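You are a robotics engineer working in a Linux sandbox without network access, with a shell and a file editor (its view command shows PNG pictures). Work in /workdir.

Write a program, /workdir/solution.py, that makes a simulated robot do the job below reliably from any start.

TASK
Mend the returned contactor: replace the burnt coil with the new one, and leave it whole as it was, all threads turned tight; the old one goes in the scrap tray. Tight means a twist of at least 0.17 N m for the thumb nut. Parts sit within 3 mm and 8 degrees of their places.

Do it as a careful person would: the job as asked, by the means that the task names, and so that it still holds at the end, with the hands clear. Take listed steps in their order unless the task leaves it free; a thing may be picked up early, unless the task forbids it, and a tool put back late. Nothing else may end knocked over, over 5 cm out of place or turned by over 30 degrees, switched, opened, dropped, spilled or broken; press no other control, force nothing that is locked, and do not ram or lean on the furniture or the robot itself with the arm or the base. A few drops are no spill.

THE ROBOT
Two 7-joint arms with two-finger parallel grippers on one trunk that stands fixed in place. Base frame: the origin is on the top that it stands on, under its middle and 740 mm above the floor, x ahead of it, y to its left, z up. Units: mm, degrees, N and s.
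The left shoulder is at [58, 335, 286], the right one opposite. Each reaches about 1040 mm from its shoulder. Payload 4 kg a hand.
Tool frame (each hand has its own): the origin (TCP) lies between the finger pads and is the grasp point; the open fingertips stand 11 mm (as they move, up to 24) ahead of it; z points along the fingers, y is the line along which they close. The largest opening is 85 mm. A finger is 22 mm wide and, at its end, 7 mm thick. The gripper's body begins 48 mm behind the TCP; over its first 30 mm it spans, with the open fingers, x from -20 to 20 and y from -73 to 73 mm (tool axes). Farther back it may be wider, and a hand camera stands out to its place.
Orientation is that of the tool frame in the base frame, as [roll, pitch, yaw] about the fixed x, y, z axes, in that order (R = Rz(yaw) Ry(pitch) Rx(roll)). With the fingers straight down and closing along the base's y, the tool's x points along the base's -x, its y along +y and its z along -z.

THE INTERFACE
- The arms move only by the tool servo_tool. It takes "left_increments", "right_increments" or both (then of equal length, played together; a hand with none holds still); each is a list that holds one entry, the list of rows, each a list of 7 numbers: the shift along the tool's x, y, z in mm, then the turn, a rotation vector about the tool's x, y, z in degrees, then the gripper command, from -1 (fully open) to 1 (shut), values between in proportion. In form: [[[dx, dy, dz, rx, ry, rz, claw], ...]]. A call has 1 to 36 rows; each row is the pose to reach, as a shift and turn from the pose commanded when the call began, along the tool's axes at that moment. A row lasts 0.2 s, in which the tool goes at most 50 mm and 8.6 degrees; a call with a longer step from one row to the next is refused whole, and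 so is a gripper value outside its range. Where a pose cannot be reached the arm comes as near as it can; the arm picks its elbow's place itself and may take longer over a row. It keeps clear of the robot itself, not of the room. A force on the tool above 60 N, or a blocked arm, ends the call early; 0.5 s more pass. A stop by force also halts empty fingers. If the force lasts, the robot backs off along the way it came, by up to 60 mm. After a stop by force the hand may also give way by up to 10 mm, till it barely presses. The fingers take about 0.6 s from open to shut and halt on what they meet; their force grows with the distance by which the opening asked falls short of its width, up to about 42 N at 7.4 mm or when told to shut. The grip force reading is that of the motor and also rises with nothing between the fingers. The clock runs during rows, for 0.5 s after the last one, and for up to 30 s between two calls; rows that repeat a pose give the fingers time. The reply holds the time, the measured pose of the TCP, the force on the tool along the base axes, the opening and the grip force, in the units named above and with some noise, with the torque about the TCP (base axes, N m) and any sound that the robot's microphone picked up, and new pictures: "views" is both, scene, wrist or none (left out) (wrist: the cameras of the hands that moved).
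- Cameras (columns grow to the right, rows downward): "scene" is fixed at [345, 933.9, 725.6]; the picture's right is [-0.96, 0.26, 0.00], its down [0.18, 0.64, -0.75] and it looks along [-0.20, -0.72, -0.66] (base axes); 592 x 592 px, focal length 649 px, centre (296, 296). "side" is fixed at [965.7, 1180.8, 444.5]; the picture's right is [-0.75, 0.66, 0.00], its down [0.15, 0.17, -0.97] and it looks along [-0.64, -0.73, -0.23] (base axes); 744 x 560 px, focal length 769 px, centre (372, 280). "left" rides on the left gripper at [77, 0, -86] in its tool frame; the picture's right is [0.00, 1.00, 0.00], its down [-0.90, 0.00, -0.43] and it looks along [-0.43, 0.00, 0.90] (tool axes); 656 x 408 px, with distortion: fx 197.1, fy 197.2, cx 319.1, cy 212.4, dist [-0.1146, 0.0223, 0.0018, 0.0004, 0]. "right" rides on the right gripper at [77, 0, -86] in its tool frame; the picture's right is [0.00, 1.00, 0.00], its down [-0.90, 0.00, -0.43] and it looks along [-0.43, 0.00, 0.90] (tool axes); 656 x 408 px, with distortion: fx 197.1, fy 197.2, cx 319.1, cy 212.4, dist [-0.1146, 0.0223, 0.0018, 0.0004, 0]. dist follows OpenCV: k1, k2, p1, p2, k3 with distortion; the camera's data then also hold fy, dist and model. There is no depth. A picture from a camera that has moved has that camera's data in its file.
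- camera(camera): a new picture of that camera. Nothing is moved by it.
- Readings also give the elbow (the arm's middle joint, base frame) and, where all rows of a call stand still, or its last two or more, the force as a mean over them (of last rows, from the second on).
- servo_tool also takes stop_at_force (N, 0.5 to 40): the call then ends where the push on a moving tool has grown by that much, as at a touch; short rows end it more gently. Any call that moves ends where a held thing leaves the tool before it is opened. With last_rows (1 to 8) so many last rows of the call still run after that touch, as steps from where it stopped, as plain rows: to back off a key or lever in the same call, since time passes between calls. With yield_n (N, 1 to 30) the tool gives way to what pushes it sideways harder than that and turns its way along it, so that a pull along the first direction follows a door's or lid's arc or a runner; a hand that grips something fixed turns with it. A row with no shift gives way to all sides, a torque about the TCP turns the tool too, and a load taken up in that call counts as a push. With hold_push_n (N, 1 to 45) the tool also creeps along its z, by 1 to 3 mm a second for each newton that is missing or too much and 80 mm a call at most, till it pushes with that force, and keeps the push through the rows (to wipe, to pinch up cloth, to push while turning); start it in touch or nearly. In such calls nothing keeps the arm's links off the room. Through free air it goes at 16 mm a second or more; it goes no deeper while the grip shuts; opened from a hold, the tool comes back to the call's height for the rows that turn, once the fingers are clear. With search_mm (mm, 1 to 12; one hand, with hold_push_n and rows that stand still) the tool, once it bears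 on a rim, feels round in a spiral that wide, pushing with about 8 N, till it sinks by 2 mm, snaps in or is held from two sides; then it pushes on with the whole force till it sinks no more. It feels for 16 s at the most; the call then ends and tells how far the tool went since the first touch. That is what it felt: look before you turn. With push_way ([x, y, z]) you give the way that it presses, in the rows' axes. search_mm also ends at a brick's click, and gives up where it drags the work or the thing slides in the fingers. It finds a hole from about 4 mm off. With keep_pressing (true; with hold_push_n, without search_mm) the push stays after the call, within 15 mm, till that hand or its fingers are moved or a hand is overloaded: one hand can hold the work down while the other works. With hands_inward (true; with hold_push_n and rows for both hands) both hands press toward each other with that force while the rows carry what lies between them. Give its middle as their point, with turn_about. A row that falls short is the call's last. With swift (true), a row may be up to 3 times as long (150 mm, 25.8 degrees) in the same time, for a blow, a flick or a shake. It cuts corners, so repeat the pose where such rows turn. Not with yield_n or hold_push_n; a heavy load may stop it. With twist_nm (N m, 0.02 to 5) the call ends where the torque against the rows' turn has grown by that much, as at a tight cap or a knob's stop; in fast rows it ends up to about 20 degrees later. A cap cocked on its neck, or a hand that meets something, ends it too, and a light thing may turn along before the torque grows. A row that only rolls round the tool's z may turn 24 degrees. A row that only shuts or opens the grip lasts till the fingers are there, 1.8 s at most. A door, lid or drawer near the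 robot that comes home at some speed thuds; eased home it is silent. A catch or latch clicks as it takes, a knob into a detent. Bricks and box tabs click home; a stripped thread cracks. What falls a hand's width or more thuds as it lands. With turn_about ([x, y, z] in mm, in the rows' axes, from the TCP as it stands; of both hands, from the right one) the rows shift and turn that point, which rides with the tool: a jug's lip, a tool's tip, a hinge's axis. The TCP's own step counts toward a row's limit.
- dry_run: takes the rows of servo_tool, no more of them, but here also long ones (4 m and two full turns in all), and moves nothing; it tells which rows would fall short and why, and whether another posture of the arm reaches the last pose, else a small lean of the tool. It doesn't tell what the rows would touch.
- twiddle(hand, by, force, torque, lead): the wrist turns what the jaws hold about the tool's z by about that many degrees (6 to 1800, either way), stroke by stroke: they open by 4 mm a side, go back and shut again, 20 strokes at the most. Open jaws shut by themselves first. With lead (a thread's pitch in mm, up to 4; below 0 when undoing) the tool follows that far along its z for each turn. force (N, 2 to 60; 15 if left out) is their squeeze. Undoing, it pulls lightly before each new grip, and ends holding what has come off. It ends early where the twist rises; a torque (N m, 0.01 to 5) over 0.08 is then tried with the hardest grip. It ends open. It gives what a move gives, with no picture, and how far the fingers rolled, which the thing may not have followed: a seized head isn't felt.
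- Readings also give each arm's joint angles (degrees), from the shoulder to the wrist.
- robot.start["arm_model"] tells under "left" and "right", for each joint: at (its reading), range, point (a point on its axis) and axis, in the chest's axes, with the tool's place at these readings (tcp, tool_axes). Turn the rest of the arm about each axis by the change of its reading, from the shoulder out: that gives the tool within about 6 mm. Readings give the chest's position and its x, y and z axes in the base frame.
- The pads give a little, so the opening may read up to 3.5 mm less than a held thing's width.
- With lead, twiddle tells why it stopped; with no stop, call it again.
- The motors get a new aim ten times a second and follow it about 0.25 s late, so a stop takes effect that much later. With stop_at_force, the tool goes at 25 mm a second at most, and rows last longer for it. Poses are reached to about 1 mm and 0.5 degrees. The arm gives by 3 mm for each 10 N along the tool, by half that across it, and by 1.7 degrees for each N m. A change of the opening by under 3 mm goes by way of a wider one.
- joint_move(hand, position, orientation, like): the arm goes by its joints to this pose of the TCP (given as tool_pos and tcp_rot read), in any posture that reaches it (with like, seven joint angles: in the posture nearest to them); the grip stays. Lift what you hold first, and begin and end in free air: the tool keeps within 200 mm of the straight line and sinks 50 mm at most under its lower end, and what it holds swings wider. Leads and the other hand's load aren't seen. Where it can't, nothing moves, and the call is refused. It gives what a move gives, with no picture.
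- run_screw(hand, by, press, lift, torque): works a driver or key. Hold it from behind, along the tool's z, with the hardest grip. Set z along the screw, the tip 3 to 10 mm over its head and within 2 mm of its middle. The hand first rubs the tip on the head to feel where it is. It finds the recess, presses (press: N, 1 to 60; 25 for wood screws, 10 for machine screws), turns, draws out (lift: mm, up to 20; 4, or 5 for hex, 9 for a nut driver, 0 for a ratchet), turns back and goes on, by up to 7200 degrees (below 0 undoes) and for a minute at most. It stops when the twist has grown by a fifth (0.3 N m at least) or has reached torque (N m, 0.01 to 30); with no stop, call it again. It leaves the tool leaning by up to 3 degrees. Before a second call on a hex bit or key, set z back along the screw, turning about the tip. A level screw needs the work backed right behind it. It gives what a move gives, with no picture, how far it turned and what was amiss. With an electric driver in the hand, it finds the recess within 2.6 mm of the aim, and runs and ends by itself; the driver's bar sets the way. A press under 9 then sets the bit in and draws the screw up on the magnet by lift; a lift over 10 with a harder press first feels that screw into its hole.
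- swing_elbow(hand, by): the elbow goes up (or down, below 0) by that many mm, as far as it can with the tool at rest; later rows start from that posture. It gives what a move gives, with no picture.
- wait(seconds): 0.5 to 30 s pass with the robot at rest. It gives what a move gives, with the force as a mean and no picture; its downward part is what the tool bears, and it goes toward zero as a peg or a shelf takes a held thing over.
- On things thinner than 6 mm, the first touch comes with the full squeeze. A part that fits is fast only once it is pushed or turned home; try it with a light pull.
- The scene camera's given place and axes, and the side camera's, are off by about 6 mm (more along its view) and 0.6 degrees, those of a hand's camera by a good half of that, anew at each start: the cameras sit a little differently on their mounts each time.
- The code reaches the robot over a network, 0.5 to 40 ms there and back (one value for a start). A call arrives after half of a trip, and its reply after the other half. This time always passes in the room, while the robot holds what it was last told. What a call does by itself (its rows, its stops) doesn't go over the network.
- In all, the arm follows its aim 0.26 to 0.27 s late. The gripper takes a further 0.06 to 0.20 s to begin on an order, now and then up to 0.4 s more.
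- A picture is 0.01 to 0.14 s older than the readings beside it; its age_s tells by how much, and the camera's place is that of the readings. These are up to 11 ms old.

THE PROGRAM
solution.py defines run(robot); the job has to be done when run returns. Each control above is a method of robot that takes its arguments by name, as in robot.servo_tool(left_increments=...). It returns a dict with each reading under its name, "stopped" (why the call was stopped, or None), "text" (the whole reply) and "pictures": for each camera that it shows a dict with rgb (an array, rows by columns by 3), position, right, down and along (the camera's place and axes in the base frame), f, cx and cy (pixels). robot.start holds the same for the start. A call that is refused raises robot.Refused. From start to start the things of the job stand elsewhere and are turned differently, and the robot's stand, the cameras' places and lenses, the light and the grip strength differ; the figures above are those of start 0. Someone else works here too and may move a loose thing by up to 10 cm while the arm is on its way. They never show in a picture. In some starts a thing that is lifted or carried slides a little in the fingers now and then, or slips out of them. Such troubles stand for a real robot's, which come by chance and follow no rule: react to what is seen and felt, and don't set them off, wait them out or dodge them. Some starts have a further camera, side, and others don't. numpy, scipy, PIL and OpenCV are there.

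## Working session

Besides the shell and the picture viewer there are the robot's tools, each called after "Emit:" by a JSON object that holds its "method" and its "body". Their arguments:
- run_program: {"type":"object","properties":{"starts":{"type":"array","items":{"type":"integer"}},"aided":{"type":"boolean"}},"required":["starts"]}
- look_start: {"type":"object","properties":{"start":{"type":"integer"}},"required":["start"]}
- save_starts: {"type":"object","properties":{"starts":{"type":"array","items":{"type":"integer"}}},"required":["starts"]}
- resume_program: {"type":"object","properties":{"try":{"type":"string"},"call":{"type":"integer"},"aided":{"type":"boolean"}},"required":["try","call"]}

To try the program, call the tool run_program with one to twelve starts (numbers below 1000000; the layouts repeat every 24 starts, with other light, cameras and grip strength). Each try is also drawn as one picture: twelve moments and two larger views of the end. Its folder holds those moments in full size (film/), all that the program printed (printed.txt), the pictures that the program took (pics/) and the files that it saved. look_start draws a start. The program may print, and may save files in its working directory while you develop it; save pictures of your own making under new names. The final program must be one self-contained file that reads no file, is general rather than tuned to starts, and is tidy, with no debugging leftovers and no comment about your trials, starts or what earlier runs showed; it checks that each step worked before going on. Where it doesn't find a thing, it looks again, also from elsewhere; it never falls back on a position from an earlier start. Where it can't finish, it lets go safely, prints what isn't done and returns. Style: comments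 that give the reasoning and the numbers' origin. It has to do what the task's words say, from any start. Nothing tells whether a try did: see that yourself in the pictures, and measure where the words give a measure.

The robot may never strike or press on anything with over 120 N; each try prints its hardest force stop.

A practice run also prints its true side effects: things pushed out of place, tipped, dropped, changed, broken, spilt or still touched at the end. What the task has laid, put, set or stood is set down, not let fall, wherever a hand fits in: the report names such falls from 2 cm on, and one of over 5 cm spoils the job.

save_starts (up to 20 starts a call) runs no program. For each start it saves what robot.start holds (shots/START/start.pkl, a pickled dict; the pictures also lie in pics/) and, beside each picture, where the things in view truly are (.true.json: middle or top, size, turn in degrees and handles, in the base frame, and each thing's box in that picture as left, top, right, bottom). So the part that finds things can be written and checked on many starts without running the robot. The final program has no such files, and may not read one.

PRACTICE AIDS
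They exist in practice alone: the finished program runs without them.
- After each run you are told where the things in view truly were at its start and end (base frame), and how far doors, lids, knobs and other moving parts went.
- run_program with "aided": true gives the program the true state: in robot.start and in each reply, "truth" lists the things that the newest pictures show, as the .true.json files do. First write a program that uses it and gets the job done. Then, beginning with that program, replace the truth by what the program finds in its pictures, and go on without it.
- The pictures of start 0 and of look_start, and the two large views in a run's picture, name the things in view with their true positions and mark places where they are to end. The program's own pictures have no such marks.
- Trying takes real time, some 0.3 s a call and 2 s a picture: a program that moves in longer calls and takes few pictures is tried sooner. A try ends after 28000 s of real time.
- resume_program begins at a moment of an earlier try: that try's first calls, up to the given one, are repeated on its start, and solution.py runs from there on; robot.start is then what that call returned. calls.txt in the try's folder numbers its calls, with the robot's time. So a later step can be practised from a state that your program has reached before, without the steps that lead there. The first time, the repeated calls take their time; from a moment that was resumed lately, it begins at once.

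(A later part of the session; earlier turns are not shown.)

```bash
cd /workdir && cat src/e_cell.py
```

```text
# ---------------------------------------------------------------------------
# The work cell: where everything is, and how it is found.
# ---------------------------------------------------------------------------

SEEN = 0.5    # the least quality (see Cell.quality) at which a thing counts as recognised


def resting_attitudes(shape):
    """One rotation for each face of the hull that the shape can lie on, upright first."""
    hull, attitudes = ConvexHull(shape.hull), [np.eye(3)]
    for corners, plane in zip(shape.hull[hull.simplices], hull.equations):
        sides = np.roll(corners, 1, axis=0) - corners
        inside = np.cross(unit(sides), shape.centre - corners) @ plane[:3]
        if min(-inside.min(), inside.max()) < 1 and all(angle_between(-R[2], plane[:3]) > 12 for R in attitudes):
            attitudes.append(swing(plane[:3], -Z))
    return attitudes


class Item(Thing):
    """A thing that can be searched for. symmetry is the turn about z that leaves it looking the same."""

    def __init__(self, name, shape, telltales, symmetry=360):
        super().__init__(name, shape)
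        self.telltales, self.symmetry, self.sure = telltales, symmetry, False
        self.faces = self.attitudes = [np.eye(3)]
        self.enough = 0.8 if shape is NUT else SEEN    # any brass patch looks a little like a nut

    def settled(self, R):
        """The rotation in which it comes to rest when let go in R."""
        face = max(self.faces, key=lambda face: face[2] @ R[2])
        return swing(R @ face[2], Z) @ R

    def headings(self, attitudes, step=15):
        """The attitudes turned every way about the vertical, without those that look alike."""
        return [rot(yaw * Z) @ R for R in attitudes
                for yaw in range(0, self.symmetry if abs(R[2, 2]) > 0.99 else 360, step)]


class Part(Item):
    """A part of the contactor.

    seat: its place in the housing. entry: how far above the seat it meets the first tight spot.
    grip: the TCP in its frame when it is held for fitting, across y.
    pinches: (axis, point) for the lines across which the fingers can hold it."""

    def __init__(self, name, shape, telltales, symmetry, seat, entry, grip, pinches):
        super().__init__(name, shape, telltales, symmetry)
        self.seat, self.entry, self.grip, self.pinches = frame(seat), entry, grip, pinches
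        self.fitted = self.seat    # its pose in the housing, or None while it is out
        self.faces = resting_attitudes(shape)
        self.attitudes = self.distinct(self.faces)

    def alike(self, R, other):
        """Whether two attitudes differ only by a turn that the part's symmetry hides."""
        return any(angle_between(rot(turn * Z) @ R[2], other[2]) < 16 for turn in range(0, 360, self.symmetry))

    def fallen(self, pose):
        """Where it comes to rest when let go with its lowest corner on the ground."""
        corners, R = apply(pose, self.shape.hull), pose[:3, :3]
        return turned(pose, rotvec(self.settled(R) @ R.T), corners[corners[:, 2].argmin()])

    def standard(self, R):
        """Of the rotations that its symmetry hides, always the same one."""
        turns = [R @ rot(turn * Z) for turn in range(0, 360, self.symmetry)]
        return max(turns, key=lambda R: 10 * R[2, 0] + 3 * R[2, 1] + R[0, 0] + 0.3 * R[1, 0])

    def distinct(self, attitudes):
        kept = []
        for R in attitudes:
            if not any(self.alike(R, other) for other in kept):
                kept.append(R)
        return kept


def make_coil(name, shape, telltales):
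    return Part(name, shape, telltales, 360, (0, 0, 25), 20, (0, -1.5, 33),
                [(Y, (0, -1.5, 21)), (X, (0, 0, 15.5)), (Z, (0, 0, 15.5))])


def make_nut(side):
    return Part('thumb nut', NUT, {'brass': 1}, 30, (34 * side, 0, 102), 12, (0, 0, 27.5), [(Y, (0, 0, 11.5)), (Z, (0, 0, 8.5))])


class Cell:
    def __init__(self, robot):
        self.robot, self.reply = robot, dict(robot.start)
        self.arms = [Arm(self, 'left'), Arm(self, 'right')]
        self.worker = None    # the arm that works on the contactor
        self.jig, self.housing = Thing('jig', JIG), Thing('housing', HOUSING)
        self.tray = Item('scrap tray', TRAY, {'red': 1}, 180)
        self.board = Item('board', BOARD, {'blue': 1}, 180)
        self.leaflet, self.easel = Thing('leaflet', LEAFLET), Thing('easel', LEAFLET_STAND)
        self.burnt_coil = make_coil('burnt coil', BURNT_COIL, {'brown': 1})
        self.new_coil = make_coil('new coil', NEW_COIL, {'copper': 1, 'yellow': 0.3})
        self.new_coil.fitted = None
        self.armature = Part('armature', ARMATURE, {'red': 1, 'steel': 0.3}, 180, (0, 0, 49), 14, (0, 0, 40),
                             [(Y, (0, 0, 29.5)), (X, (0, 0, 16)), (Z, (0, 0, 21.1))])
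        self.head = Part('head', HEAD, {'red': 2, 'brass': 2, 'black': 0.3}, 180, (0, 0, 56), 20, (0, 0, 36),
                         [(Y, (0, 0, 23)), (Z, (0, 0, 23))])
        self.nuts = [make_nut(1), make_nut(-1)]
        self.parts = [*self.nuts, self.head, self.armature, self.burnt_coil, self.new_coil]
        self.overview = []    # the pictures of the first look round

    def call(self, control, **arguments):
        reply = getattr(self.robot, control)(**arguments)
        self.reply.update(reply)
        return reply

    def things_but(self, *skipped):
        """The things whose place is known, without those in a hand."""
        skipped += tuple(arm.held for arm in self.arms)
        things = (self.jig, self.housing, self.tray, self.board, self.leaflet, self.easel, *self.parts)
        return [thing for thing in things if thing.pose is not None and thing not in skipped]

    def fixtures(self):
        return [*STAND, *(arm.column for arm in self.arms)]

    def bounds(self):
        return [Thing('bounds', BOUNDS, self.jig.pose)] * (self.jig.pose is not None)

    def contactor(self):
        return [self.jig, self.housing, *(part for part in self.parts if part.fitted is not None)]

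    def assembly(self, *base):
        """The housing with the parts now in it, as one rigid thing."""
        shape = Shape(HOUSING.solids, *base, *(part.shape.at(part.fitted[:3, 3]) for part in self.contactor()[2:]))
        item = Item('contactor', shape, {'yellow': 1, 'brass': 1})
        item.pose = self.housing.pose
        return item

    def place_housing(self, pose):
        self.housing.pose = pose
        for part in self.contactor()[2:]:
            part.pose = pose @ part.fitted

    def room_view(self, picture):
        robot = [thing for arm in self.arms for thing in (*arm.links(), arm.fingers())]
        return View(picture, Camera(), robot + self.fixtures())

    # -- keeping the arms apart -----------------------------------------------

    def make_way(self, arm, goal):
        """Sends the other arm off if it stands where this one is going."""
        other = arm.other
        tools = np.array(arm.leg(arm.polar(arm.aim), arm.polar(goal), 60, 45))
        tools = np.vstack([tools, shifted(tools, 100 * Z)])
        on_way = arm.spheres(tools, 85), arm.link_spheres(tools)
        ends = [shifted(end, rise * Z) for end in (arm.aim, goal) for rise in (-100, -50, 0, 50)]
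        at_ends = arm.spheres(np.array(ends), 85)

        def room(links):
            """At the ends, which may be right beside the other shoulder, and between them."""
            return gaps(*at_ends, links).min(), min(gaps(*spheres, links[2:]).min() for spheres in on_way)

        def cost(links, turn):
            there, between = room(links)
            return 5 * max(0, 35 - there) + max(0, 90 - between) + 0.2 * abs(turn) + 3 * max(0, 20 - at_work(links))

        def at_work(links):
            """The worker will be back at the contactor before long."""
            if arm is not self.worker:
                return 20
            outward = down(bearing(self.housing.centre - arm.shoulder))
            over = np.array([frame(self.housing.centre + rise * Z, outward) for rise in (30, 70, 110)])
            return gaps(*arm.spheres(over, 85), links).min()

        there, between = room([*other.links(), other.fingers()])
        if there > 30 and between > 30:
            return
        now, things = other.polar(other.aim)[0], self.things_but()
        costs = np.array([cost(links, other.polar(rest)[0] - now) for rest, links in other.rests])
        rests = np.array([rest for rest, _ in other.rests])
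        costs[other.clearance(rests, 85, things) < 40] = np.inf
        costs[(rests[:, 0, 3] < 0) & (np.abs(rests[:, 1, 3]) < 250)] += 100    # behind the stand it gets shut in
        staying = cost(other.links(), 0) - 8 if between > 30 else np.inf
        for best in np.argsort(costs)[:4]:
            if costs[best] < staying and other.try_travel(rests[best], right_of_way=False):
                return other.raise_elbow()

    def untangle(self):
        """For when the arms keep blocking each other. The second may free the first."""
        for arm in self.arms * 2:
            arm.barred.clear()
            arm.unwind()

    # -- looking ----------------------------------------------------------------

    def viewpoints(self, arm, point, height, count):
        """Tool poses from which the arm's camera sees the point from differing sides, and their cost."""
        outward = unit((point - arm.shoulder) * (1, 1, 0))
        options = list(itertools.product(range(0, 360, 30), (0, -70, 70, -140, 140, -250), (0, 45, 100)))
        tools = np.array([frame(point + shift * outward + (height + rise) * Z, down(heading))
                          for heading, shift, rise in options])
        eyes = tools[:, :3, 3] + tools[:, :3, :3] @ arm.lens
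        sight = np.einsum('nij,ni->nj', tools[:, :3, :3], unit(point - eyes))
        # The camera looks 25 degrees inward; from 35 on, the fingers come into its picture.
        inward, aside = np.degrees(np.arctan2(-sight[:, 0], sight[:, 2])), np.abs(sight[:, 1])
        good = (inward > -8) & (inward < 33) & (aside < 0.65) & (arm.posture(tools)[3] > 0)
        good[good] = arm.clearance(tools[good], 85, self.things_but()) > 16
        lines = point + np.linspace(0.05, 1, 12)[:, None] * (eyes - point)[:, None]
        good &= gaps(lines, 0, self.fixtures()) > 8
        # Close to its own column the upper arm tends to flip over.
        cost = (norm(eyes - point) / 6 + angle_between(tools[:, :3, 0], arm.aim[:3, 0]) / 30 + arm.crowding(tools) / 2
                + np.maximum(0, 240 - norm((tools[:, :3, 3] - arm.shoulder)[:, :2])) / 6)
        chosen = []
        while good.any() and len(chosen) < count:
            apart = np.min([angle_between(eyes - point, eyes[i] - point) for i in chosen] or [0], axis=0)
            chosen.append(np.argmin(np.where(good, cost - np.minimum(apart, 40), np.inf)))
            good &= norm(eyes - eyes[chosen[-1]]) > 50
        return tools[chosen], cost[chosen].sum() + 100 * (count - len(chosen))

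    def look_at(self, point, height, count, arms=None):
        """Pictures of a point from several sides, by the arm that sees it best."""
        arms = arms or [arm for arm in self.arms if arm.held] or self.arms
        offers = [(*self.viewpoints(arm, point, height, count), arm) for arm in arms]
        tools, _, arm = min(offers, key=lambda offer: offer[1] + 60 * (offer[2] is not self.worker))
        if not arm.held and arm.opening < 85:
            arm.set_fingers(85)
        tools = sorted(tools, key=lambda tool: arm.polar(tool)[5], reverse=bool(arm.polar(arm.aim)[5] > 0))
        views = []
        for tool in tools:
            if arm.try_travel(tool):
                views.append(arm.look())
        return views

    def quality(self, thing, views, others=None):
        edges, colours = agreement(thing, views, self.things_but(thing) if others is None else others)
        return edges + 0.5 * colours

    def bare(self, points):
        """Which of the points showed as bare bench in the first look round."""
        bare = np.zeros(points.shape[:-1], bool)
        for view in self.overview:
            uv, inside = view.project(points[~bare])
            light, red, yellow = np.moveaxis(colour_of(sample(view.tone, uv)), -1, 0)
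            hidden = view.trace([], points[~bare])[1] >= 0
            bare[~bare] = inside & ~hidden & (np.abs(light) < 0.4) & (np.hypot(red, yellow) < 0.05)
        return bare

    def supports(self, item, centre, radius):
        """The heights of the surfaces near a point."""
        heights = [0]
        for thing, height in ((self.tray, 4), (self.board, 8), (self.jig, 10)):
            if thing is not item and thing.pose is not None:
                if thing.shape.distance(apply(inv(thing.pose), centre * (1, 1, 0))) < radius:
                    heights.append(height)
        return heights

    def seats(self, part):
        """The poses of a part in the housing: home, and caught a little above."""
        return [self.housing.pose @ part.seat @ frame(rise * Z) for rise in (0, 6, 12)]

    def overlap(self, thing, others):
        """A penalty for sticking in other things, beyond the fifth that the filled-in hollows of the models explain."""
        points = apply(thing.pose, load_spheres(thing.shape)[:, :3])
        inside = gaps(points[:, None], 0, [other for other in others if other is not self.easel]) < 0
        return 2 * max(0, inside.mean() - 0.2)

    def recognise(self, item, views, centre, radius, others):
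        """The best pose of the item near centre, and its quality."""
        trial, shape = Thing(item.name, item.shape), item.shape
        loose = isinstance(item, Part)
        supports = self.supports(item, centre, radius) if loose else [0]

        def refined(pose, spread=FREE if loose else LEVEL):
            trial.pose = pose
            fit(trial, views, others, spread)
            return self.quality(trial, views, others) - (self.overlap(trial, others) if loose else 0), trial.pose

        def best_of(attitudes, heights, count):
            poses, _ = propose(shape, attitudes, views, others, centre, radius, heights, count)
            return max(map(refined, poses), key=lambda result: result[0])

        results = [best_of(item.headings(item.attitudes), supports, 6 if loose else 2)]
        # Where it was last seen, and its seat, are the likeliest places.
        for guess in [item.pose] * (item.pose is not None) + (self.seats(item) if loose else []):
            if norm((apply(guess, shape.centre) - centre)[:2]) < radius:
                score, pose = refined(guess)
                results.append((score + 0.03, pose))
        if loose and max(score for score, _ in results) < item.enough + 0.2:
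            # It may lean on something, or lie askew in the housing.
            tilts = item.distinct([swing(unit(d), Z) for d in itertools.product((-1, -0.4, 0, 0.4, 1), repeat=3)
                                   if max(map(abs, d)) == 1])
            inside = HOUSING.distance(apply(inv(self.housing.pose), centre * (1, 1, 0) + 15 * Z)) < 25
            results.append(best_of(item.headings(tilts, 24), range(0, 110 if inside else 25, 5), 8))
        score, pose = max(results, key=lambda result: result[0])
        if item is self.new_coil:
            # Only the colours of its terminals and label tell it from the same coil turned over.
            turns = [refined(pose @ turned(np.eye(4), 180 * axis, 15.5 * Z))[1] for axis in (0 * X, X, Y, Z)]
            pose = max(turns, key=lambda turn: np.dot(agreement(Thing('', shape, turn), views, others), (0.3, 1)))

        # A part that seems to lie nearly flat on a known surface most likely does so exactly.
        R = item.settled(pose[:3, :3])
        flat = turned(pose, rotvec(R @ pose[:3, :3].T), apply(pose, shape.centre))
        above = min(apply(flat, shape.hull)[:, 2].min() - np.array(supports), key=abs)
        if loose and angle_between(R[2], pose[2, :3]) < 9 and abs(above) < 4:
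            flat_score, flat = refined(shifted(flat, -above * Z), LEVEL)
            if flat_score > score - 0.06:
                pose = flat
        return pose, score

    def examine(self, item, point, others):
        """Has a close look at a place, and takes the item's pose from it if it is there."""
        top = max(item.shape.radius, 40)
        views = self.look_at(point, top + 35, 3 if isinstance(item, Part) else 2)
        if not views:
            return False
        pose, score = self.recognise(item, views, point, 35, others)
        if score > item.enough:
            item.pose, item.sure = pose, True
        return score > item.enough

    def candidates(self, item, views, others, centre, radius):
        """Poses in which wide pictures seem to show the item, the likeliest first, with scores."""
        shape, found = item.shape, []
        height = 90 if item.name == 'contactor' and self.head.fitted is not None else 15
        places = seeds(item.telltales, min(shape.radius, 45 if height > 15 else 90), height, views, others, centre, radius)
        for seed in [place for place in places if self.jig.pose is None or self.on_bench(place)][:8]:
            poses, score = propose(shape, item.headings(item.attitudes, 20), views, others, seed,
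                                   max(25, 0.6 * shape.radius), [0], 1)
            found.append((score, poses[0]))
        return sorted(found, key=lambda candidate: -candidate[0])

    def search(self, item, others=None):
        """Finds an item: where it was last seen, then in widening circles round that place."""
        others = self.things_but(item) if others is None else others
        origin = (self.housing if item.pose is None else item).centre * (1, 1, 0)
        rings = [(0, 0)] + [(d, turn) for d in (240, 450) for turn in (180, 0, 270, 60, 120, 225, 315)]
        examined = []
        for distance, turn in rings:
            place = origin + self.jig.pose[:3, :3] @ rot(turn * Z) @ (distance * X)
            views = self.look_at(place, 220, 2) if self.on_bench(place) else []
            if distance == 0:
                views.append(self.room_view(self.robot.camera(camera='scene')['pictures']['scene']))
            if not views:
                continue
            found = self.candidates(item, views, others, place, 400)
            points = [apply(pose, item.shape.centre) for score, pose in found[:3] if score > 0.25 * max(found[0][0], 1)]
            if isinstance(item, Part) and distance == 0 and norm(origin - self.housing.centre * (1, 1, 0)) < 200:
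                points.insert(min(1, len(points)), self.housing.centre + 10 * Z)    # it may have fallen back in
            for point in points:
                # A place gets a second chance, as other sides may be open to view by then.
                if sum(norm(point - other) < 25 for other in examined) < 2:
                    examined.append(point)
                    if self.examine(item, point, others):
                        return
        raise Stuck(f'the {item.name} is nowhere to be seen')

    def on_bench(self, point):
        """Whether a point is worth a look: the jig stands near the bench's front edge, inside the bounds."""
        local = apply(inv(self.jig.pose), point)
        return local[1] > -330 and -750 < local[0] < 900 and local[1] < 480

    def on_jig(self, part, margin=0):
        return JIG.distance(apply(inv(self.jig.pose), part.centre * (1, 1, 0) + 5 * Z)) < margin

    def locate(self, part):
        """Makes sure of a part's pose, and of whether it sits in the housing."""
        part.fitted, others = None, self.things_but(part)
        place = part.centre if self.on_jig(part) else part.centre * (1, 1, 0) + 10 * Z
        if not self.examine(part, place, others):
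            self.search(part)
        local = inv(self.housing.pose) @ part.pose
        off = local[:3, 3] - part.seat[:3, 3]
        if norm(off[:2]) < 3 and -3 < off[2] < 9 and tilt_of(local) < 6:
            part.fitted = local

    def confirm(self, item, views):
        """Corrects the pose of a thing that should be about where it was. Returns how far it was off."""
        before, others = item.pose, self.things_but(item)
        fit(item, views, others, LEVEL)
        moved = norm(apply(before, item.shape.centre) - item.centre)
        if self.quality(item, views, others) < SEEN or moved > 8:
            item.pose, item.sure = before, False
            raise Mishap(f'the {item.name} is not where it was')
        return moved

    def track_contactor(self, views):
        """The jig is loose on the bench and the housing has play in it, so both are measured anew."""
        others = self.things_but(*self.contactor())
        whole = self.assembly(JIG.solids)
        fit(whole, views, others, LEVEL, (8, 5, 3))
        if self.quality(whole, views, others) < 0.8 * SEEN:
            whole.pose = self.housing.pose
            self.search(whole, others)
            self.jig.pose = whole.pose
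            self.place_housing(whole.pose)
            raise Mishap('the contactor has been moved')
        self.jig.pose = whole.pose
        self.place_housing(whole.pose)
        top = self.assembly()
        fit(top, views, [self.jig, *others], (1, 1, 0.01, 0.01, 0.01, 1), (3, 2, 2))
        self.place_housing(top.pose)
        fit(self.jig, views, self.things_but(self.jig), LEVEL, (2, 2))

    # -- the first look round -----------------------------------------------------

    def survey(self):
        """Finds the contactor and what stands round it, and calibrates the hand cameras."""
        views = self.overview
        views += [self.room_view(picture) for name, picture in self.robot.start['pictures'].items()
                  if name in ('scene', 'side')]
        whole = self.assembly(JIG.solids)
        # 370 mm is above everything on the bench. The second round looks from other bearings.
        for turn in (0, -40, 40):
            for arm in self.arms:
                start = arm.polar(arm.aim)
                for roll in np.array([110, 0, -110]) * np.copysign(1, start[5]):
                    tool = arm.from_polar([start[0] + turn * (1 + (turn > 0)), 370, 370, 0, 0, roll])
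                    if arm.try_travel(tool, right_of_way=False):
                        views.append(arm.look())
                        # The pads are in every picture, and tell where the camera sits on the hand.
                        bare = copy.copy(views[-1])
                        bare.near = []
                        fit(Thing('pads', PADS, arm.pose), [bare], [], FIXED, (10, 6, 3, 2), calibrate=0.05)
            found = self.candidates(whole, views, [], np.array([250.0, 100, 0]), 700)
            if found and found[0][0] > 2:
                break
        else:
            raise Stuck('the contactor is nowhere to be seen')
        whole.pose = found[0][1]
        fit(whole, views, [], LEVEL)
        self.jig.pose = whole.pose
        self.place_housing(whole.pose)

        above = np.array([self.housing.pose @ frame((x, 0, z), down(0)) for x in (-34, 34) for z in (58, 200)])
        self.worker = max(self.arms, key=lambda arm: -np.abs(norm(above[:, :2, 3] - arm.shoulder[:2]) - 480).max())
        self.find_surroundings()
        views += self.look_at(self.housing.centre, 270, 3, [self.worker])
        self.find_surroundings()

        close = self.look_at(self.housing.centre + 30 * Z, 75, 4, [self.worker])
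        whole, others = self.assembly(JIG.solids), self.things_but(*self.contactor())
        fit(whole, close, others, LEVEL, (8, 5, 3))
        self.place_housing(whole.pose)
        self.jig.pose = whole.pose
        for _ in range(2):
            self.track_contactor(close)
            top = self.assembly()
            fit(top, close, [self.jig, *others], LEVEL, (3, 2), calibrate=0.5)
            self.place_housing(top.pose)
            fit(self.jig, close, self.things_but(self.jig), LEVEL, (3, 2), calibrate=0.5)
        views += close
        for part in self.contactor()[2:]:
            part.sure = True

    def find_surroundings(self):
        """The leaflet, the tray, the board and the new coil, as far as the wide pictures show them."""
        views, middle = self.overview, self.housing.centre
        others, options = self.things_but(self.leaflet, self.easel), []
        for seed in seeds({'brass': 1}, 60, 58, views, others, middle, 520)[:5]:
            attitudes = [rot(yaw * Z) @ LEAFLET_LEAN for yaw in range(0, 360, 15)]
            # The panel's lower edge is 24 mm up the sheet.
            poses, _ = propose(LEAFLET_PANEL, attitudes, views, others, seed, 70, [24 * LEAFLET_LEAN[2, 1]], 1)
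            trial = Thing('leaflet', LEAFLET, poses[0])
            fit(trial, views, others, LEVEL, (6, 4, 2))
            options.append((self.quality(trial, views, others), trial.pose))
        score, pose = max(options, key=lambda option: option[0], default=(0, None))
        if score > 0.6 * SEEN:
            self.leaflet.pose, self.easel.pose = pose, pose @ frame(R=LEAFLET_LEAN.T)
        for item in (self.tray, self.board, self.new_coil):
            others = self.things_but(item)
            found = self.candidates(item, views, others, middle, 620)
            item.pose = found[0][1] if found and found[0][0] > 1 else None
            if item.pose is not None and item is not self.new_coil:
                turns = []
                for turn in (0, 90):    # the board is nearly square
                    item.pose = turned(found[0][1], turn * Z, apply(found[0][1], item.shape.centre))
                    fit(item, views, others, LEVEL)
                    turns.append((self.quality(item, views, others), item.pose))
                item.pose = max(turns, key=lambda option: option[0])[1]
```

```bash
cd /workdir && sed -n 1,380p src/f_job.py
```

```text
# ---------------------------------------------------------------------------
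# Planning one pick and place.
# ---------------------------------------------------------------------------

# grasp: the tool's pose in the part's frame. goal: where the part goes. last: whether that ends its journey.
Grasp = namedtuple('Grasp', 'arm pose width opening cost')
Step = namedtuple('Step', 'grasp goal last')
Nudge = namedtuple('Nudge', 'arm tool shift on_top')
NUDGE = 45       # takes a part out of a corner
LIFT = 55        # a carried part clears small unknown things
MOVE = 200       # the cost of one more move; other costs are scaled to about a millimetre of risk each
SLIDE = 30       # so far a part can slide before it leaves the pads
LEANS = (0, -15, 15, -30, 30, -38, 38, -45, 45, -51, 51)


def width_across(shape, axis):
    return np.ptp(shape.hull @ axis)


def resting(part, R, place=(0, 0, 0)):
    """The pose with this rotation in which the part stands on that place."""
    hull = (part.shape.hull - part.shape.centre) @ R.T
    return frame(place - R @ part.shape.centre - hull[:, 2].min() * Z, R)


def fitting_holds(part):
    """The grasps from above in which a part goes into and out of the housing, as in holds()."""
    # A slight lean, which still clears the studs, keeps the camera off a column beside the work.
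    return [[(frame(part.grip, down(heading) @ rot(lean * Y)), width_across(part.shape, Y), 4.0 * lean)]
            for heading in range(0, 360, min(part.symmetry, 180)) for lean in (0, 7)]


@functools.lru_cache
def holds(part, up):
    """Lists of (grasp, width, cost) for a part with that side up. Each list is one way of
    holding the hand, with ever less of the part between the pads."""
    shape, pinches, up = part.shape, part.pinches, unit(up)
    groups = fitting_holds(part) if angle_between(up, Z) < 25 else []
    if shape is NUT:    # any diameter will do that is level
        axes = [unit(np.cross(up, Z))] if abs(up[2]) < 0.97 else [rot(turn * Z) @ X for turn in range(0, 180, 30)]
        pinches = [(axis, pinches[0][1]) for axis in axes] + pinches[1:]
    for (axis, point), side, lean in itertools.product(pinches, (1, -1), LEANS):
        if abs(up @ axis) > 0.7:
            continue
        width, y = width_across(shape, axis), side * axis
        z = rot(lean * y) @ unit(np.cross(y, np.cross(y, up)))
        x = np.cross(y, z)
        # The pads are 37 mm long; near the bench only their lower corner can reach the part.
        surface = 100 - shape.cast(point - 100 * z, z[None])[0][0] if shape is HEAD else 0
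        tips = [point + min(overlap, 30 - surface) * z + aside * x * np.sign(up @ x)
                for overlap, aside in ((11, 0), (6, 0), (3, 4), (2, 7))]
        groups.append([(frame(tip - fingertip(width) * z, np.column_stack([x, y, z])), width, 30 + 0.3 * abs(lean) + 12 * rank)
                       for rank, tip in enumerate(tips)])
    return groups


def releases(part, grasp):
    """The attitudes in which a part in this grasp can be let go on the bench, and their costs.

    Let go short of lying flat, it tips the rest of the way itself, which spares the hand some lean."""
    axis, corners, ups = grasp.pose[:3, 1], part.shape.hull - part.shape.balance, []
    for face in sorted(part.faces, key=lambda face: abs(face[2] @ axis)):
        up = unit(face[2] - (face[2] @ axis) * axis)
        if abs(face[2] @ axis) > 0.3 or any(angle_between(up, other) < 20 for other in ups):
            continue
        ups.append(up)
        # It falls back to this face for as long as tilting it raises its centre of mass.
        tilts = {way: [rot(way * tilt * axis) @ up for tilt in range(0, 44, 4)] for way in (1, -1)}
        limits = {way: 4 * np.argmin(np.r_[np.diff((corners @ np.transpose(tilted)).min(0)) < 0, False])
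                  for way, tilted in tilts.items()}
        way = max(tilts, key=lambda way: -tilts[way][1] @ grasp.pose[:3, 2])
        for tilt in (0, 12, 24):
            if tilt <= max(0, limits[way] - 10):
                yield swing(tilts[way][tilt // 4], Z), 3 * tilt + 3 * max(0, 24 - min(limits.values()))


class Planner:
    def __init__(self, cell):
        self.cell = cell
        self.bad_spots, self.nudged = [], []

    def spots(self, part):
        """Free places on the bench, and their costs: near the contactor, but with room round them."""
        cell = self.cell
        local = np.array(list(itertools.product(range(-680, 681, 20), range(-160, 381, 20), [0])), float)
        places, reach = apply(cell.jig.pose, local) * (1, 1, 0), norm(part.shape.size[:2]) / 2
        things = cell.things_but(part) + cell.fixtures()
        low, high = (gaps(places[:, None] + height * Z, reach, things) for height in (5, 100))
        free = low > 22
        for spot in self.bad_spots:
            free &= norm(places[:, :2] - spot[:2]) > reach + 30
        # Unknown things and the bench's edge show as something other than bare bench.
        rings = places[:, None, None] + np.array([[rot(turn * Z) @ X * r for turn in range(0, 360, 20)]
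                                                  for r in (reach / 2, reach + 15, 90, 130)])
        bare = cell.bare(rings)
        free &= bare[:, :2].mean((1, 2)) > 0.85
        cost = (0.5 * norm(local) + (1 - bare.mean(2)) @ (400, 400, 150, 100)
                + 2 * np.maximum(0, 55 - low) + 1.5 * np.maximum(0, 110 - high))
        # The contactor faces the bench's edge, over which nothing must roll.
        cost += np.maximum(0, reach - 120 - local[:, 1])
        # The arms are cramped near their columns, and have to squeeze past the stand to get behind it.
        cost += 3 * np.maximum(0, 180 - np.min([norm(places[:, :2] - arm.shoulder[:2]) for arm in cell.arms], axis=0))
        cost += 2 * np.maximum(0, -places[:, 0] - 30)
        picked = []
        for i in np.flatnonzero(free)[np.argsort(cost[free])]:
            if not picked or norm(places[picked] - places[i]).min() > (35 if len(picked) < 30 else 70):
                picked.append(i)
        return places[picked], cost[picked]

    def stops(self, part, grasp, spots, ahead):
        """Poses on the bench for a part in this grasp, and their costs. ahead() rates the attitude it settles in."""
        places, costs = spots
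        options = [(R, cost + ahead(part.settled(R))) for R, cost in releases(part, grasp)
                   if angle_between(R @ grasp.pose[:3, 2], -Z) < MAX_TILT]
        options = [(resting(part, self.cell.jig.pose[:3, :3] @ rot(yaw * Z) @ R), cost)
                   for R, cost in options if np.isfinite(cost) for yaw in range(0, 360, 30)]
        poses = np.tile(np.reshape([pose for pose, _ in options], (-1, 1, 4, 4)), (1, len(places), 1, 1))
        poses[..., :3, 3] += places
        return poses.reshape(-1, 4, 4), np.add.outer([cost for _, cost in options], costs).ravel()

    def goals(self, part, grasp, where, spots):
        """The poses that would end the journey of a part in this grasp, and their costs."""
        cell = self.cell
        if where == 'aside':    # upright if it can be
            return self.stops(part, grasp, spots, lambda R: 0 if R[2, 2] > 0.99 else MOVE)
        if where == 'seat':
            fits = (grasp.arm is cell.worker and grasp.pose[2, 2] < -0.98 and norm(grasp.pose[:3, 3] - part.grip) < 7
                    and (abs(grasp.pose[1, 1]) > 0.9 or part.shape is NUT))
            turns = range(0, 360 * fits, part.symmetry)
            poses = [cell.housing.pose @ part.seat @ frame(R=rot(turn * Z)) for turn in turns]
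            return np.reshape(poses, (-1, 4, 4)), np.zeros(len(poses))
        # In the tray any side may be up.
        local = np.array(list(itertools.product((0, -16, 16, -32, 32), (0, -18, 18), [4])), float)
        return self.stops(part, grasp, (apply(cell.tray.pose, local), norm(local)), lambda R: 0)

    def obstacles(self, part, in_housing):
        """The fingers are known to fit round a part that is in its place."""
        return self.cell.things_but(part, *(self.cell.contactor() if in_housing else []))

    def grasps(self, part, pose, tried):
        """The ways to take the part where it lies, without those in tried, to which they are added."""
        cell, up = self.cell, tuple(pose[2, :3].round(3))
        fitted = part.fitted is not None and pose is part.pose
        groups = fitting_holds(part) if fitted else holds(part, up)
        group, grips, widths, costs = map(np.array, zip(*[(k, *option) for k, g in enumerate(groups) for option in g]))
        things, tools, found = self.obstacles(part, fitted), pose @ grips, {}
        for arm in [cell.worker] if fitted else cell.arms:
            room = np.min([arm.posture(t)[3] for t in (tools, backed(tools, APPROACH), shifted(tools, 50 * Z))], axis=0)
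            new, crowding = np.array([(arm, up, k) not in tried for k in group]), arm.crowding(tools)
            for width in set(widths[new & (room > 0)]):
                some = np.flatnonzero(new & (room > 0) & (widths == width))
                some = some[arm.lowest(tools[some], width) > 0.8]
                some = some[arm.clearance(tools[some], width, things) > 0.8] if len(some) else some
                for play in (22, 14, 8, 5):
                    if not len(some):
                        break
                    opening = min(85, width + play)
                    gap = arm.run_out(tools[some], opening, things)
                    free = (gap.min(0) > 1.5) & (gap[-1] > 6)
                    for i, least in zip(some[free], gap.min(0)[free]):
                        cost = (costs[i] + 2 * (22 - play) + 3 * max(0, 12 - least) + 3 * max(0, 12 - room[i])
                                + 2 * crowding[i] + 40 * (arm is not cell.worker))
                        found.setdefault((arm, up, group[i]), []).append(Grasp(arm, grips[i], width, opening, cost))
                    some = some[~free]
        tried.update(found)
        return [min(options, key=lambda grasp: grasp.cost) for options in found.values()]

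    def steps(self, part, pose, grasp, goals, costs, in_housing=False):
        """Those of the goals that the arm can take the part to from its pose, with their costs, the cheapest first."""
        if not len(goals):
            return
        arm, things, tools = grasp.arm, self.obstacles(part, in_housing), goals @ grasp.pose
        # Leaning fingers may meet the surface just before the part does; it then drops the rest.
        floor = (goals[:, 2, :3] @ part.shape.hull.T).min(1) + goals[:, 2, 3]
        drop = np.maximum(0, floor - arm.lowest(tools, grasp.width))
        tools[:, 2, 3] += drop
        ways = [shifted(tools, 100 * Z)] if in_housing else [shifted(tools, LIFT * Z), backed(tools, APPROACH)]
        _, _, roll, room = arm.posture(tools)
        room = np.min([room, *(arm.posture(way)[3] for way in ways)], axis=0)
        total = (costs + grasp.cost + 3 * np.maximum(0, 12 - room) + 8 * drop + 3 * arm.crowding(tools)
                 + np.abs(roll - arm.posture((pose @ grasp.pose)[None])[2]) / 8 + angle_between(tools[:, :3, 2], -Z) / 2)
        if in_housing and part.shape is NUT:    # from the side, the stud shows under the nut
            total += 30 * np.abs(tools[:, :3, 0] @ self.cell.housing.pose[:3, 0])
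        order = np.argsort(total)
        order = order[(room[order] > 0) & (drop[order] < 3.5)]
        for start in range(0, len(order), 24):
            some = order[start:start + 24]
            gap = arm.run_out(tools[some], grasp.opening, things)
            for i in some[(gap[0] > 2.5) & (gap[1:].min(0) > 7)]:
                yield total[i], tools[i] @ inv(grasp.pose)

    def plan(self, part, where, held=None):
        """The first of the fewest moves that bring the part there, or None (a best-first search)."""
        spots, queue, tried, visited, counter = self.spots(part), [], set(), set(), itertools.count()

        def ahead(R):
            """The moves that are left at least, overrated so that the search heads for the goal."""
            return 3 * MOVE * (1 + (where == 'seat') * np.ceil((angle_between(R[2], Z) - 1) / 110))

        def offer(steps, grasp, last, spent, first):
            for cost, goal in itertools.islice(steps, 1):
                heapq.heappush(queue, (spent + cost, next(counter), Step(grasp, goal, last), steps, spent, first))

        def expand(pose, grasps, spent, first):
            for grasp in grasps:
                goals = self.goals(part, grasp, where, spots)
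                offer(self.steps(part, pose, grasp, *goals, where == 'seat'), grasp, True, spent, first)
            if not any(entry[2].last for entry in queue):
                for grasp in grasps:
                    offer(self.steps(part, pose, grasp, *self.stops(part, grasp, spots, ahead)), grasp, False, spent, first)

        expand(part.pose, [held] if held else self.grasps(part, part.pose, set()), 0, None)
        while queue and len(visited) < 2500 and next(counter) < 60000:
            _, _, step, steps, spent, first = heapq.heappop(queue)
            if step.last:
                return first or step
            offer(steps, step.grasp, False, spent, first)
            place = apply(part.fallen(step.goal), part.shape.centre) * (1, 1, 0)
            rest = resting(part, part.standard(part.settled(step.goal[:3, :3])), place)
            key = (*np.rint(place / 10), *np.rint(4 * rest[:3, :3].ravel()))
            if key not in visited:
                visited.add(key)
                expand(rest, self.grasps(part, rest, tried), spent + MOVE, first or step)
        return None

    def ways_out(self, part):
        """The directions in which a part could be slid toward free bench, with their costs, the cheapest first."""
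        things, load = self.cell.things_but(part) + self.cell.fixtures(), load_spheres(part.shape)
        ways = np.array([rot(turn * Z) @ X for turn in range(0, 360, 15)])
        body = apply(part.pose, load[:, :3]) + 2 * Z
        swept = np.array([gaps(body + share * NUDGE * ways[:, None], load[:, 3], things) for share in (0, 0.2, 0.5, 1)])
        places, costs = self.spots(part)
        costs = (norm(part.centre + NUDGE * ways[:, None] - places) + 0.15 * costs).min(1, initial=1000)
        costs += 8 * np.maximum(0, np.minimum(swept[0], 0) - swept[1:]).sum(0)
        return [(costs[i], ways[i]) for i in np.argsort(costs)]

    def nudge(self, part):
        """How the shut fingertips can move a part that no grasp fits, or None.

        They push it from behind if there is room for them, and else drag it by its top."""
        cell, things, corners = self.cell, self.cell.things_but(part), apply(part.pose, part.shape.hull)
        leans = [0 * X] + [lean * rot(side * Z) @ X for lean in (18, 34, 48) for side in range(0, 360, 30)]
        hands = np.array([frame(R=rot(lean) @ down(heading)) for lean in leans for heading in range(0, 360, 30)])
        points, radii = cell.worker.spheres(hands, 0)
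        lowest = (points[..., 2] - radii).argmin(1)
        hands[:, :3, 3] = radii[lowest, None] * Z - points[np.arange(len(hands)), lowest]    # their tips at the origin
        eye = part.centre + 100 * Z
        top = eye - min(100, part.shape.cast(apply(inv(part.pose), eye), -part.pose[2:3, :3])[0][0]) * Z
        options = []
        for (cost, way), arm, on_top in itertools.product(self.ways_out(part)[:9], cell.arms, (False, True)):
            behind = 0 if on_top else ((part.centre - corners) @ way).max() + 15
            tools, shift = shifted(hands, top if on_top else part.centre - behind * way - 3 * Z), (NUDGE + 10 * (not on_top)) * way
            cost += 30 * on_top + 40 * (arm is not cell.worker)
            cost += 60 * sum(norm(place - part.centre) < 12 and way @ earlier > 0.8 and on_top == mode
                             for place, earlier, mode in self.nudged)
            if options and cost > min(option[0] for option in options):
                continue
            path = np.array([tools, backed(tools, APPROACH), shifted(tools, shift / 2), shifted(tools, shift)])
            gap = np.minimum(12, np.min([arm.posture(poses)[3] for poses in path], axis=0))
            for poses, obstacles in zip(path, [things + [part] * (not on_top)] * 2 + [things] * 2):
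                if (gap > 1.5).any():
                    gap[gap > 1.5] = np.minimum(gap[gap > 1.5], arm.clearance(poses[gap > 1.5], 0, obstacles))
            for tool, least in zip(path[0, gap > 1.5], gap[gap > 1.5]):
                risk = 3 * (12 - least) + 0.3 * angle_between(tool[:3, 2], -Z) + 2 * arm.crowding(tool[None])[0]
                options.append((cost + risk, Nudge(arm, tool, shift, on_top)))
        if not options:
            return None
        nudge = min(options, key=lambda option: option[0])[1]
        self.nudged.append((part.centre, unit(nudge.shift), nudge.on_top))
        return nudge


# ---------------------------------------------------------------------------
# The job.
# ---------------------------------------------------------------------------

THREAD = 6.2     # turns between a tight nut and a free one; the pitch is 1 mm
TIGHT = 0.25     # N m, to be read twice running: three times the reading's noise above the 0.17 asked


class Job:
    def __init__(self, robot):
        self.cell = Cell(robot)
        self.planner = Planner(self.cell)
        self.grasp = None

    def persist(self, action, *arguments, tries=4):
        """Repeats an action till it ends without a mishap."""
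        for arm in self.cell.arms:
            arm.barred.clear()
        blocked = 0
        for _ in range(tries):
            try:
                return action(*arguments)
            except Mishap as mishap:
                trouble = mishap
            print(f'Trying again: {trouble}.')
            self.withdraw()
            blocked += isinstance(trouble, NoWay)
            if blocked == 2:
                blocked = -1
                with contextlib.suppress(Mishap):
                    self.cell.untangle()
        raise Stuck(str(trouble))

    def withdraw(self):
        """Lets things come to rest, and takes empty hands straight back out of wherever they are."""
        self.cell.call('wait', seconds=1.5)
        for arm in self.cell.arms:
            with contextlib.suppress(Mishap):
                arm.aim = arm.pose
                if not arm.held and arm.opening < arm.reading('grip_width') - 1:
                    arm.set_fingers(arm.reading('grip_width') + 12)
                for _ in range(0 if arm.held else 4):
                    tools = np.array([arm.aim, backed(arm.aim, 30)])
                    now, then = arm.clearance(tools, arm.opening, self.cell.things_but())
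                    if now > 25 or then < min(now, 8) - 3 or arm.aim[2, 3] > 200:
                        break
                    arm.slide(tools[1], 10)

    # -- picking and placing ------------------------------------------------------

    def measure(self, part, arm):
        """Checks from the hand that a part is still where it was. Returns how far it was off."""
        view, before = arm.look(), part.centre
        if part.fitted is None:
            return self.cell.confirm(part, [view])
        self.cell.track_contactor([view])
        self.cell.confirm(part, [view])
        return norm(part.centre - before)

    def close_in(self, part, grasp):
        """Brings the open fingers round a part, looking before and after in case it has been moved."""
        arm = grasp.arm
        if abs(arm.opening - grasp.opening) > 1:
            arm.set_fingers(grasp.opening)
        above = max(APPROACH, 145 - part.pose[2, 3] - part.grip[2] if part.fitted is not None else 0)
        arm.travel(backed(part.pose @ grasp.pose, above))
        self.measure(part, arm)
        tool = part.pose @ grasp.pose
        arm.slide(backed(tool, above), 5)
        if arm.slide(tool, 5, force=5) and norm(arm.pose[:3, 3] - tool[:3, 3]) > 3:
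            part.sure = False
            raise Mishap(f'the fingers met something beside the {part.name}')
        if self.measure(part, arm) > 3:
            raise Mishap(f'the {part.name} has shifted')
        if norm((part.pose @ grasp.pose - arm.pose)[:3, 3]) > 1:
            arm.slide(part.pose @ grasp.pose, 1, force=5)

    def take(self, part, grasp):
        """Shuts the fingers on the part, which that centres between them."""
        arm = grasp.arm
        miss = (inv(arm.pose) @ part.pose @ grasp.pose)[:3, 3] * (1, 0, 1)
        # The pads give, so the opening may read up to 3.5 mm under the part's width.
        if not -6 < arm.set_fingers(grasp.width - SQUEEZE) - grasp.width < 2.5:
            arm.set_fingers(grasp.opening)
            part.sure = False
            raise Mishap(f'the fingers did not close on the {part.name}')
        arm.held, arm.hold, self.grasp = part, shifted(inv(grasp.pose), miss), grasp

    def pick(self, part, grasp):
        arm = grasp.arm
        self.close_in(part, grasp)
        self.take(part, grasp)
        self.lift(arm)

    def lift(self, arm):
        """Straight up: out of the housing and over its studs, or off the bench."""
        part, cell = arm.held, self.cell
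        low = apply(part.pose, part.shape.hull)[:, 2].min()
        inside = HOUSING.distance(apply(inv(cell.housing.pose), part.centre * (1, 1, 0) + 15 * Z)) < 15
        clear = max(130, low + 10) if inside else low + LIFT
        goal = shifted(arm.aim, (clear - low) * Z)
        part.fitted = None
        if inside:
            arm.slide(shifted(arm.aim, min(part.entry + 3, clear - low) * Z), 3)
        arm.slide(goal, 10)
        # A part that has slid in the fingers hangs too low to be carried off.
```

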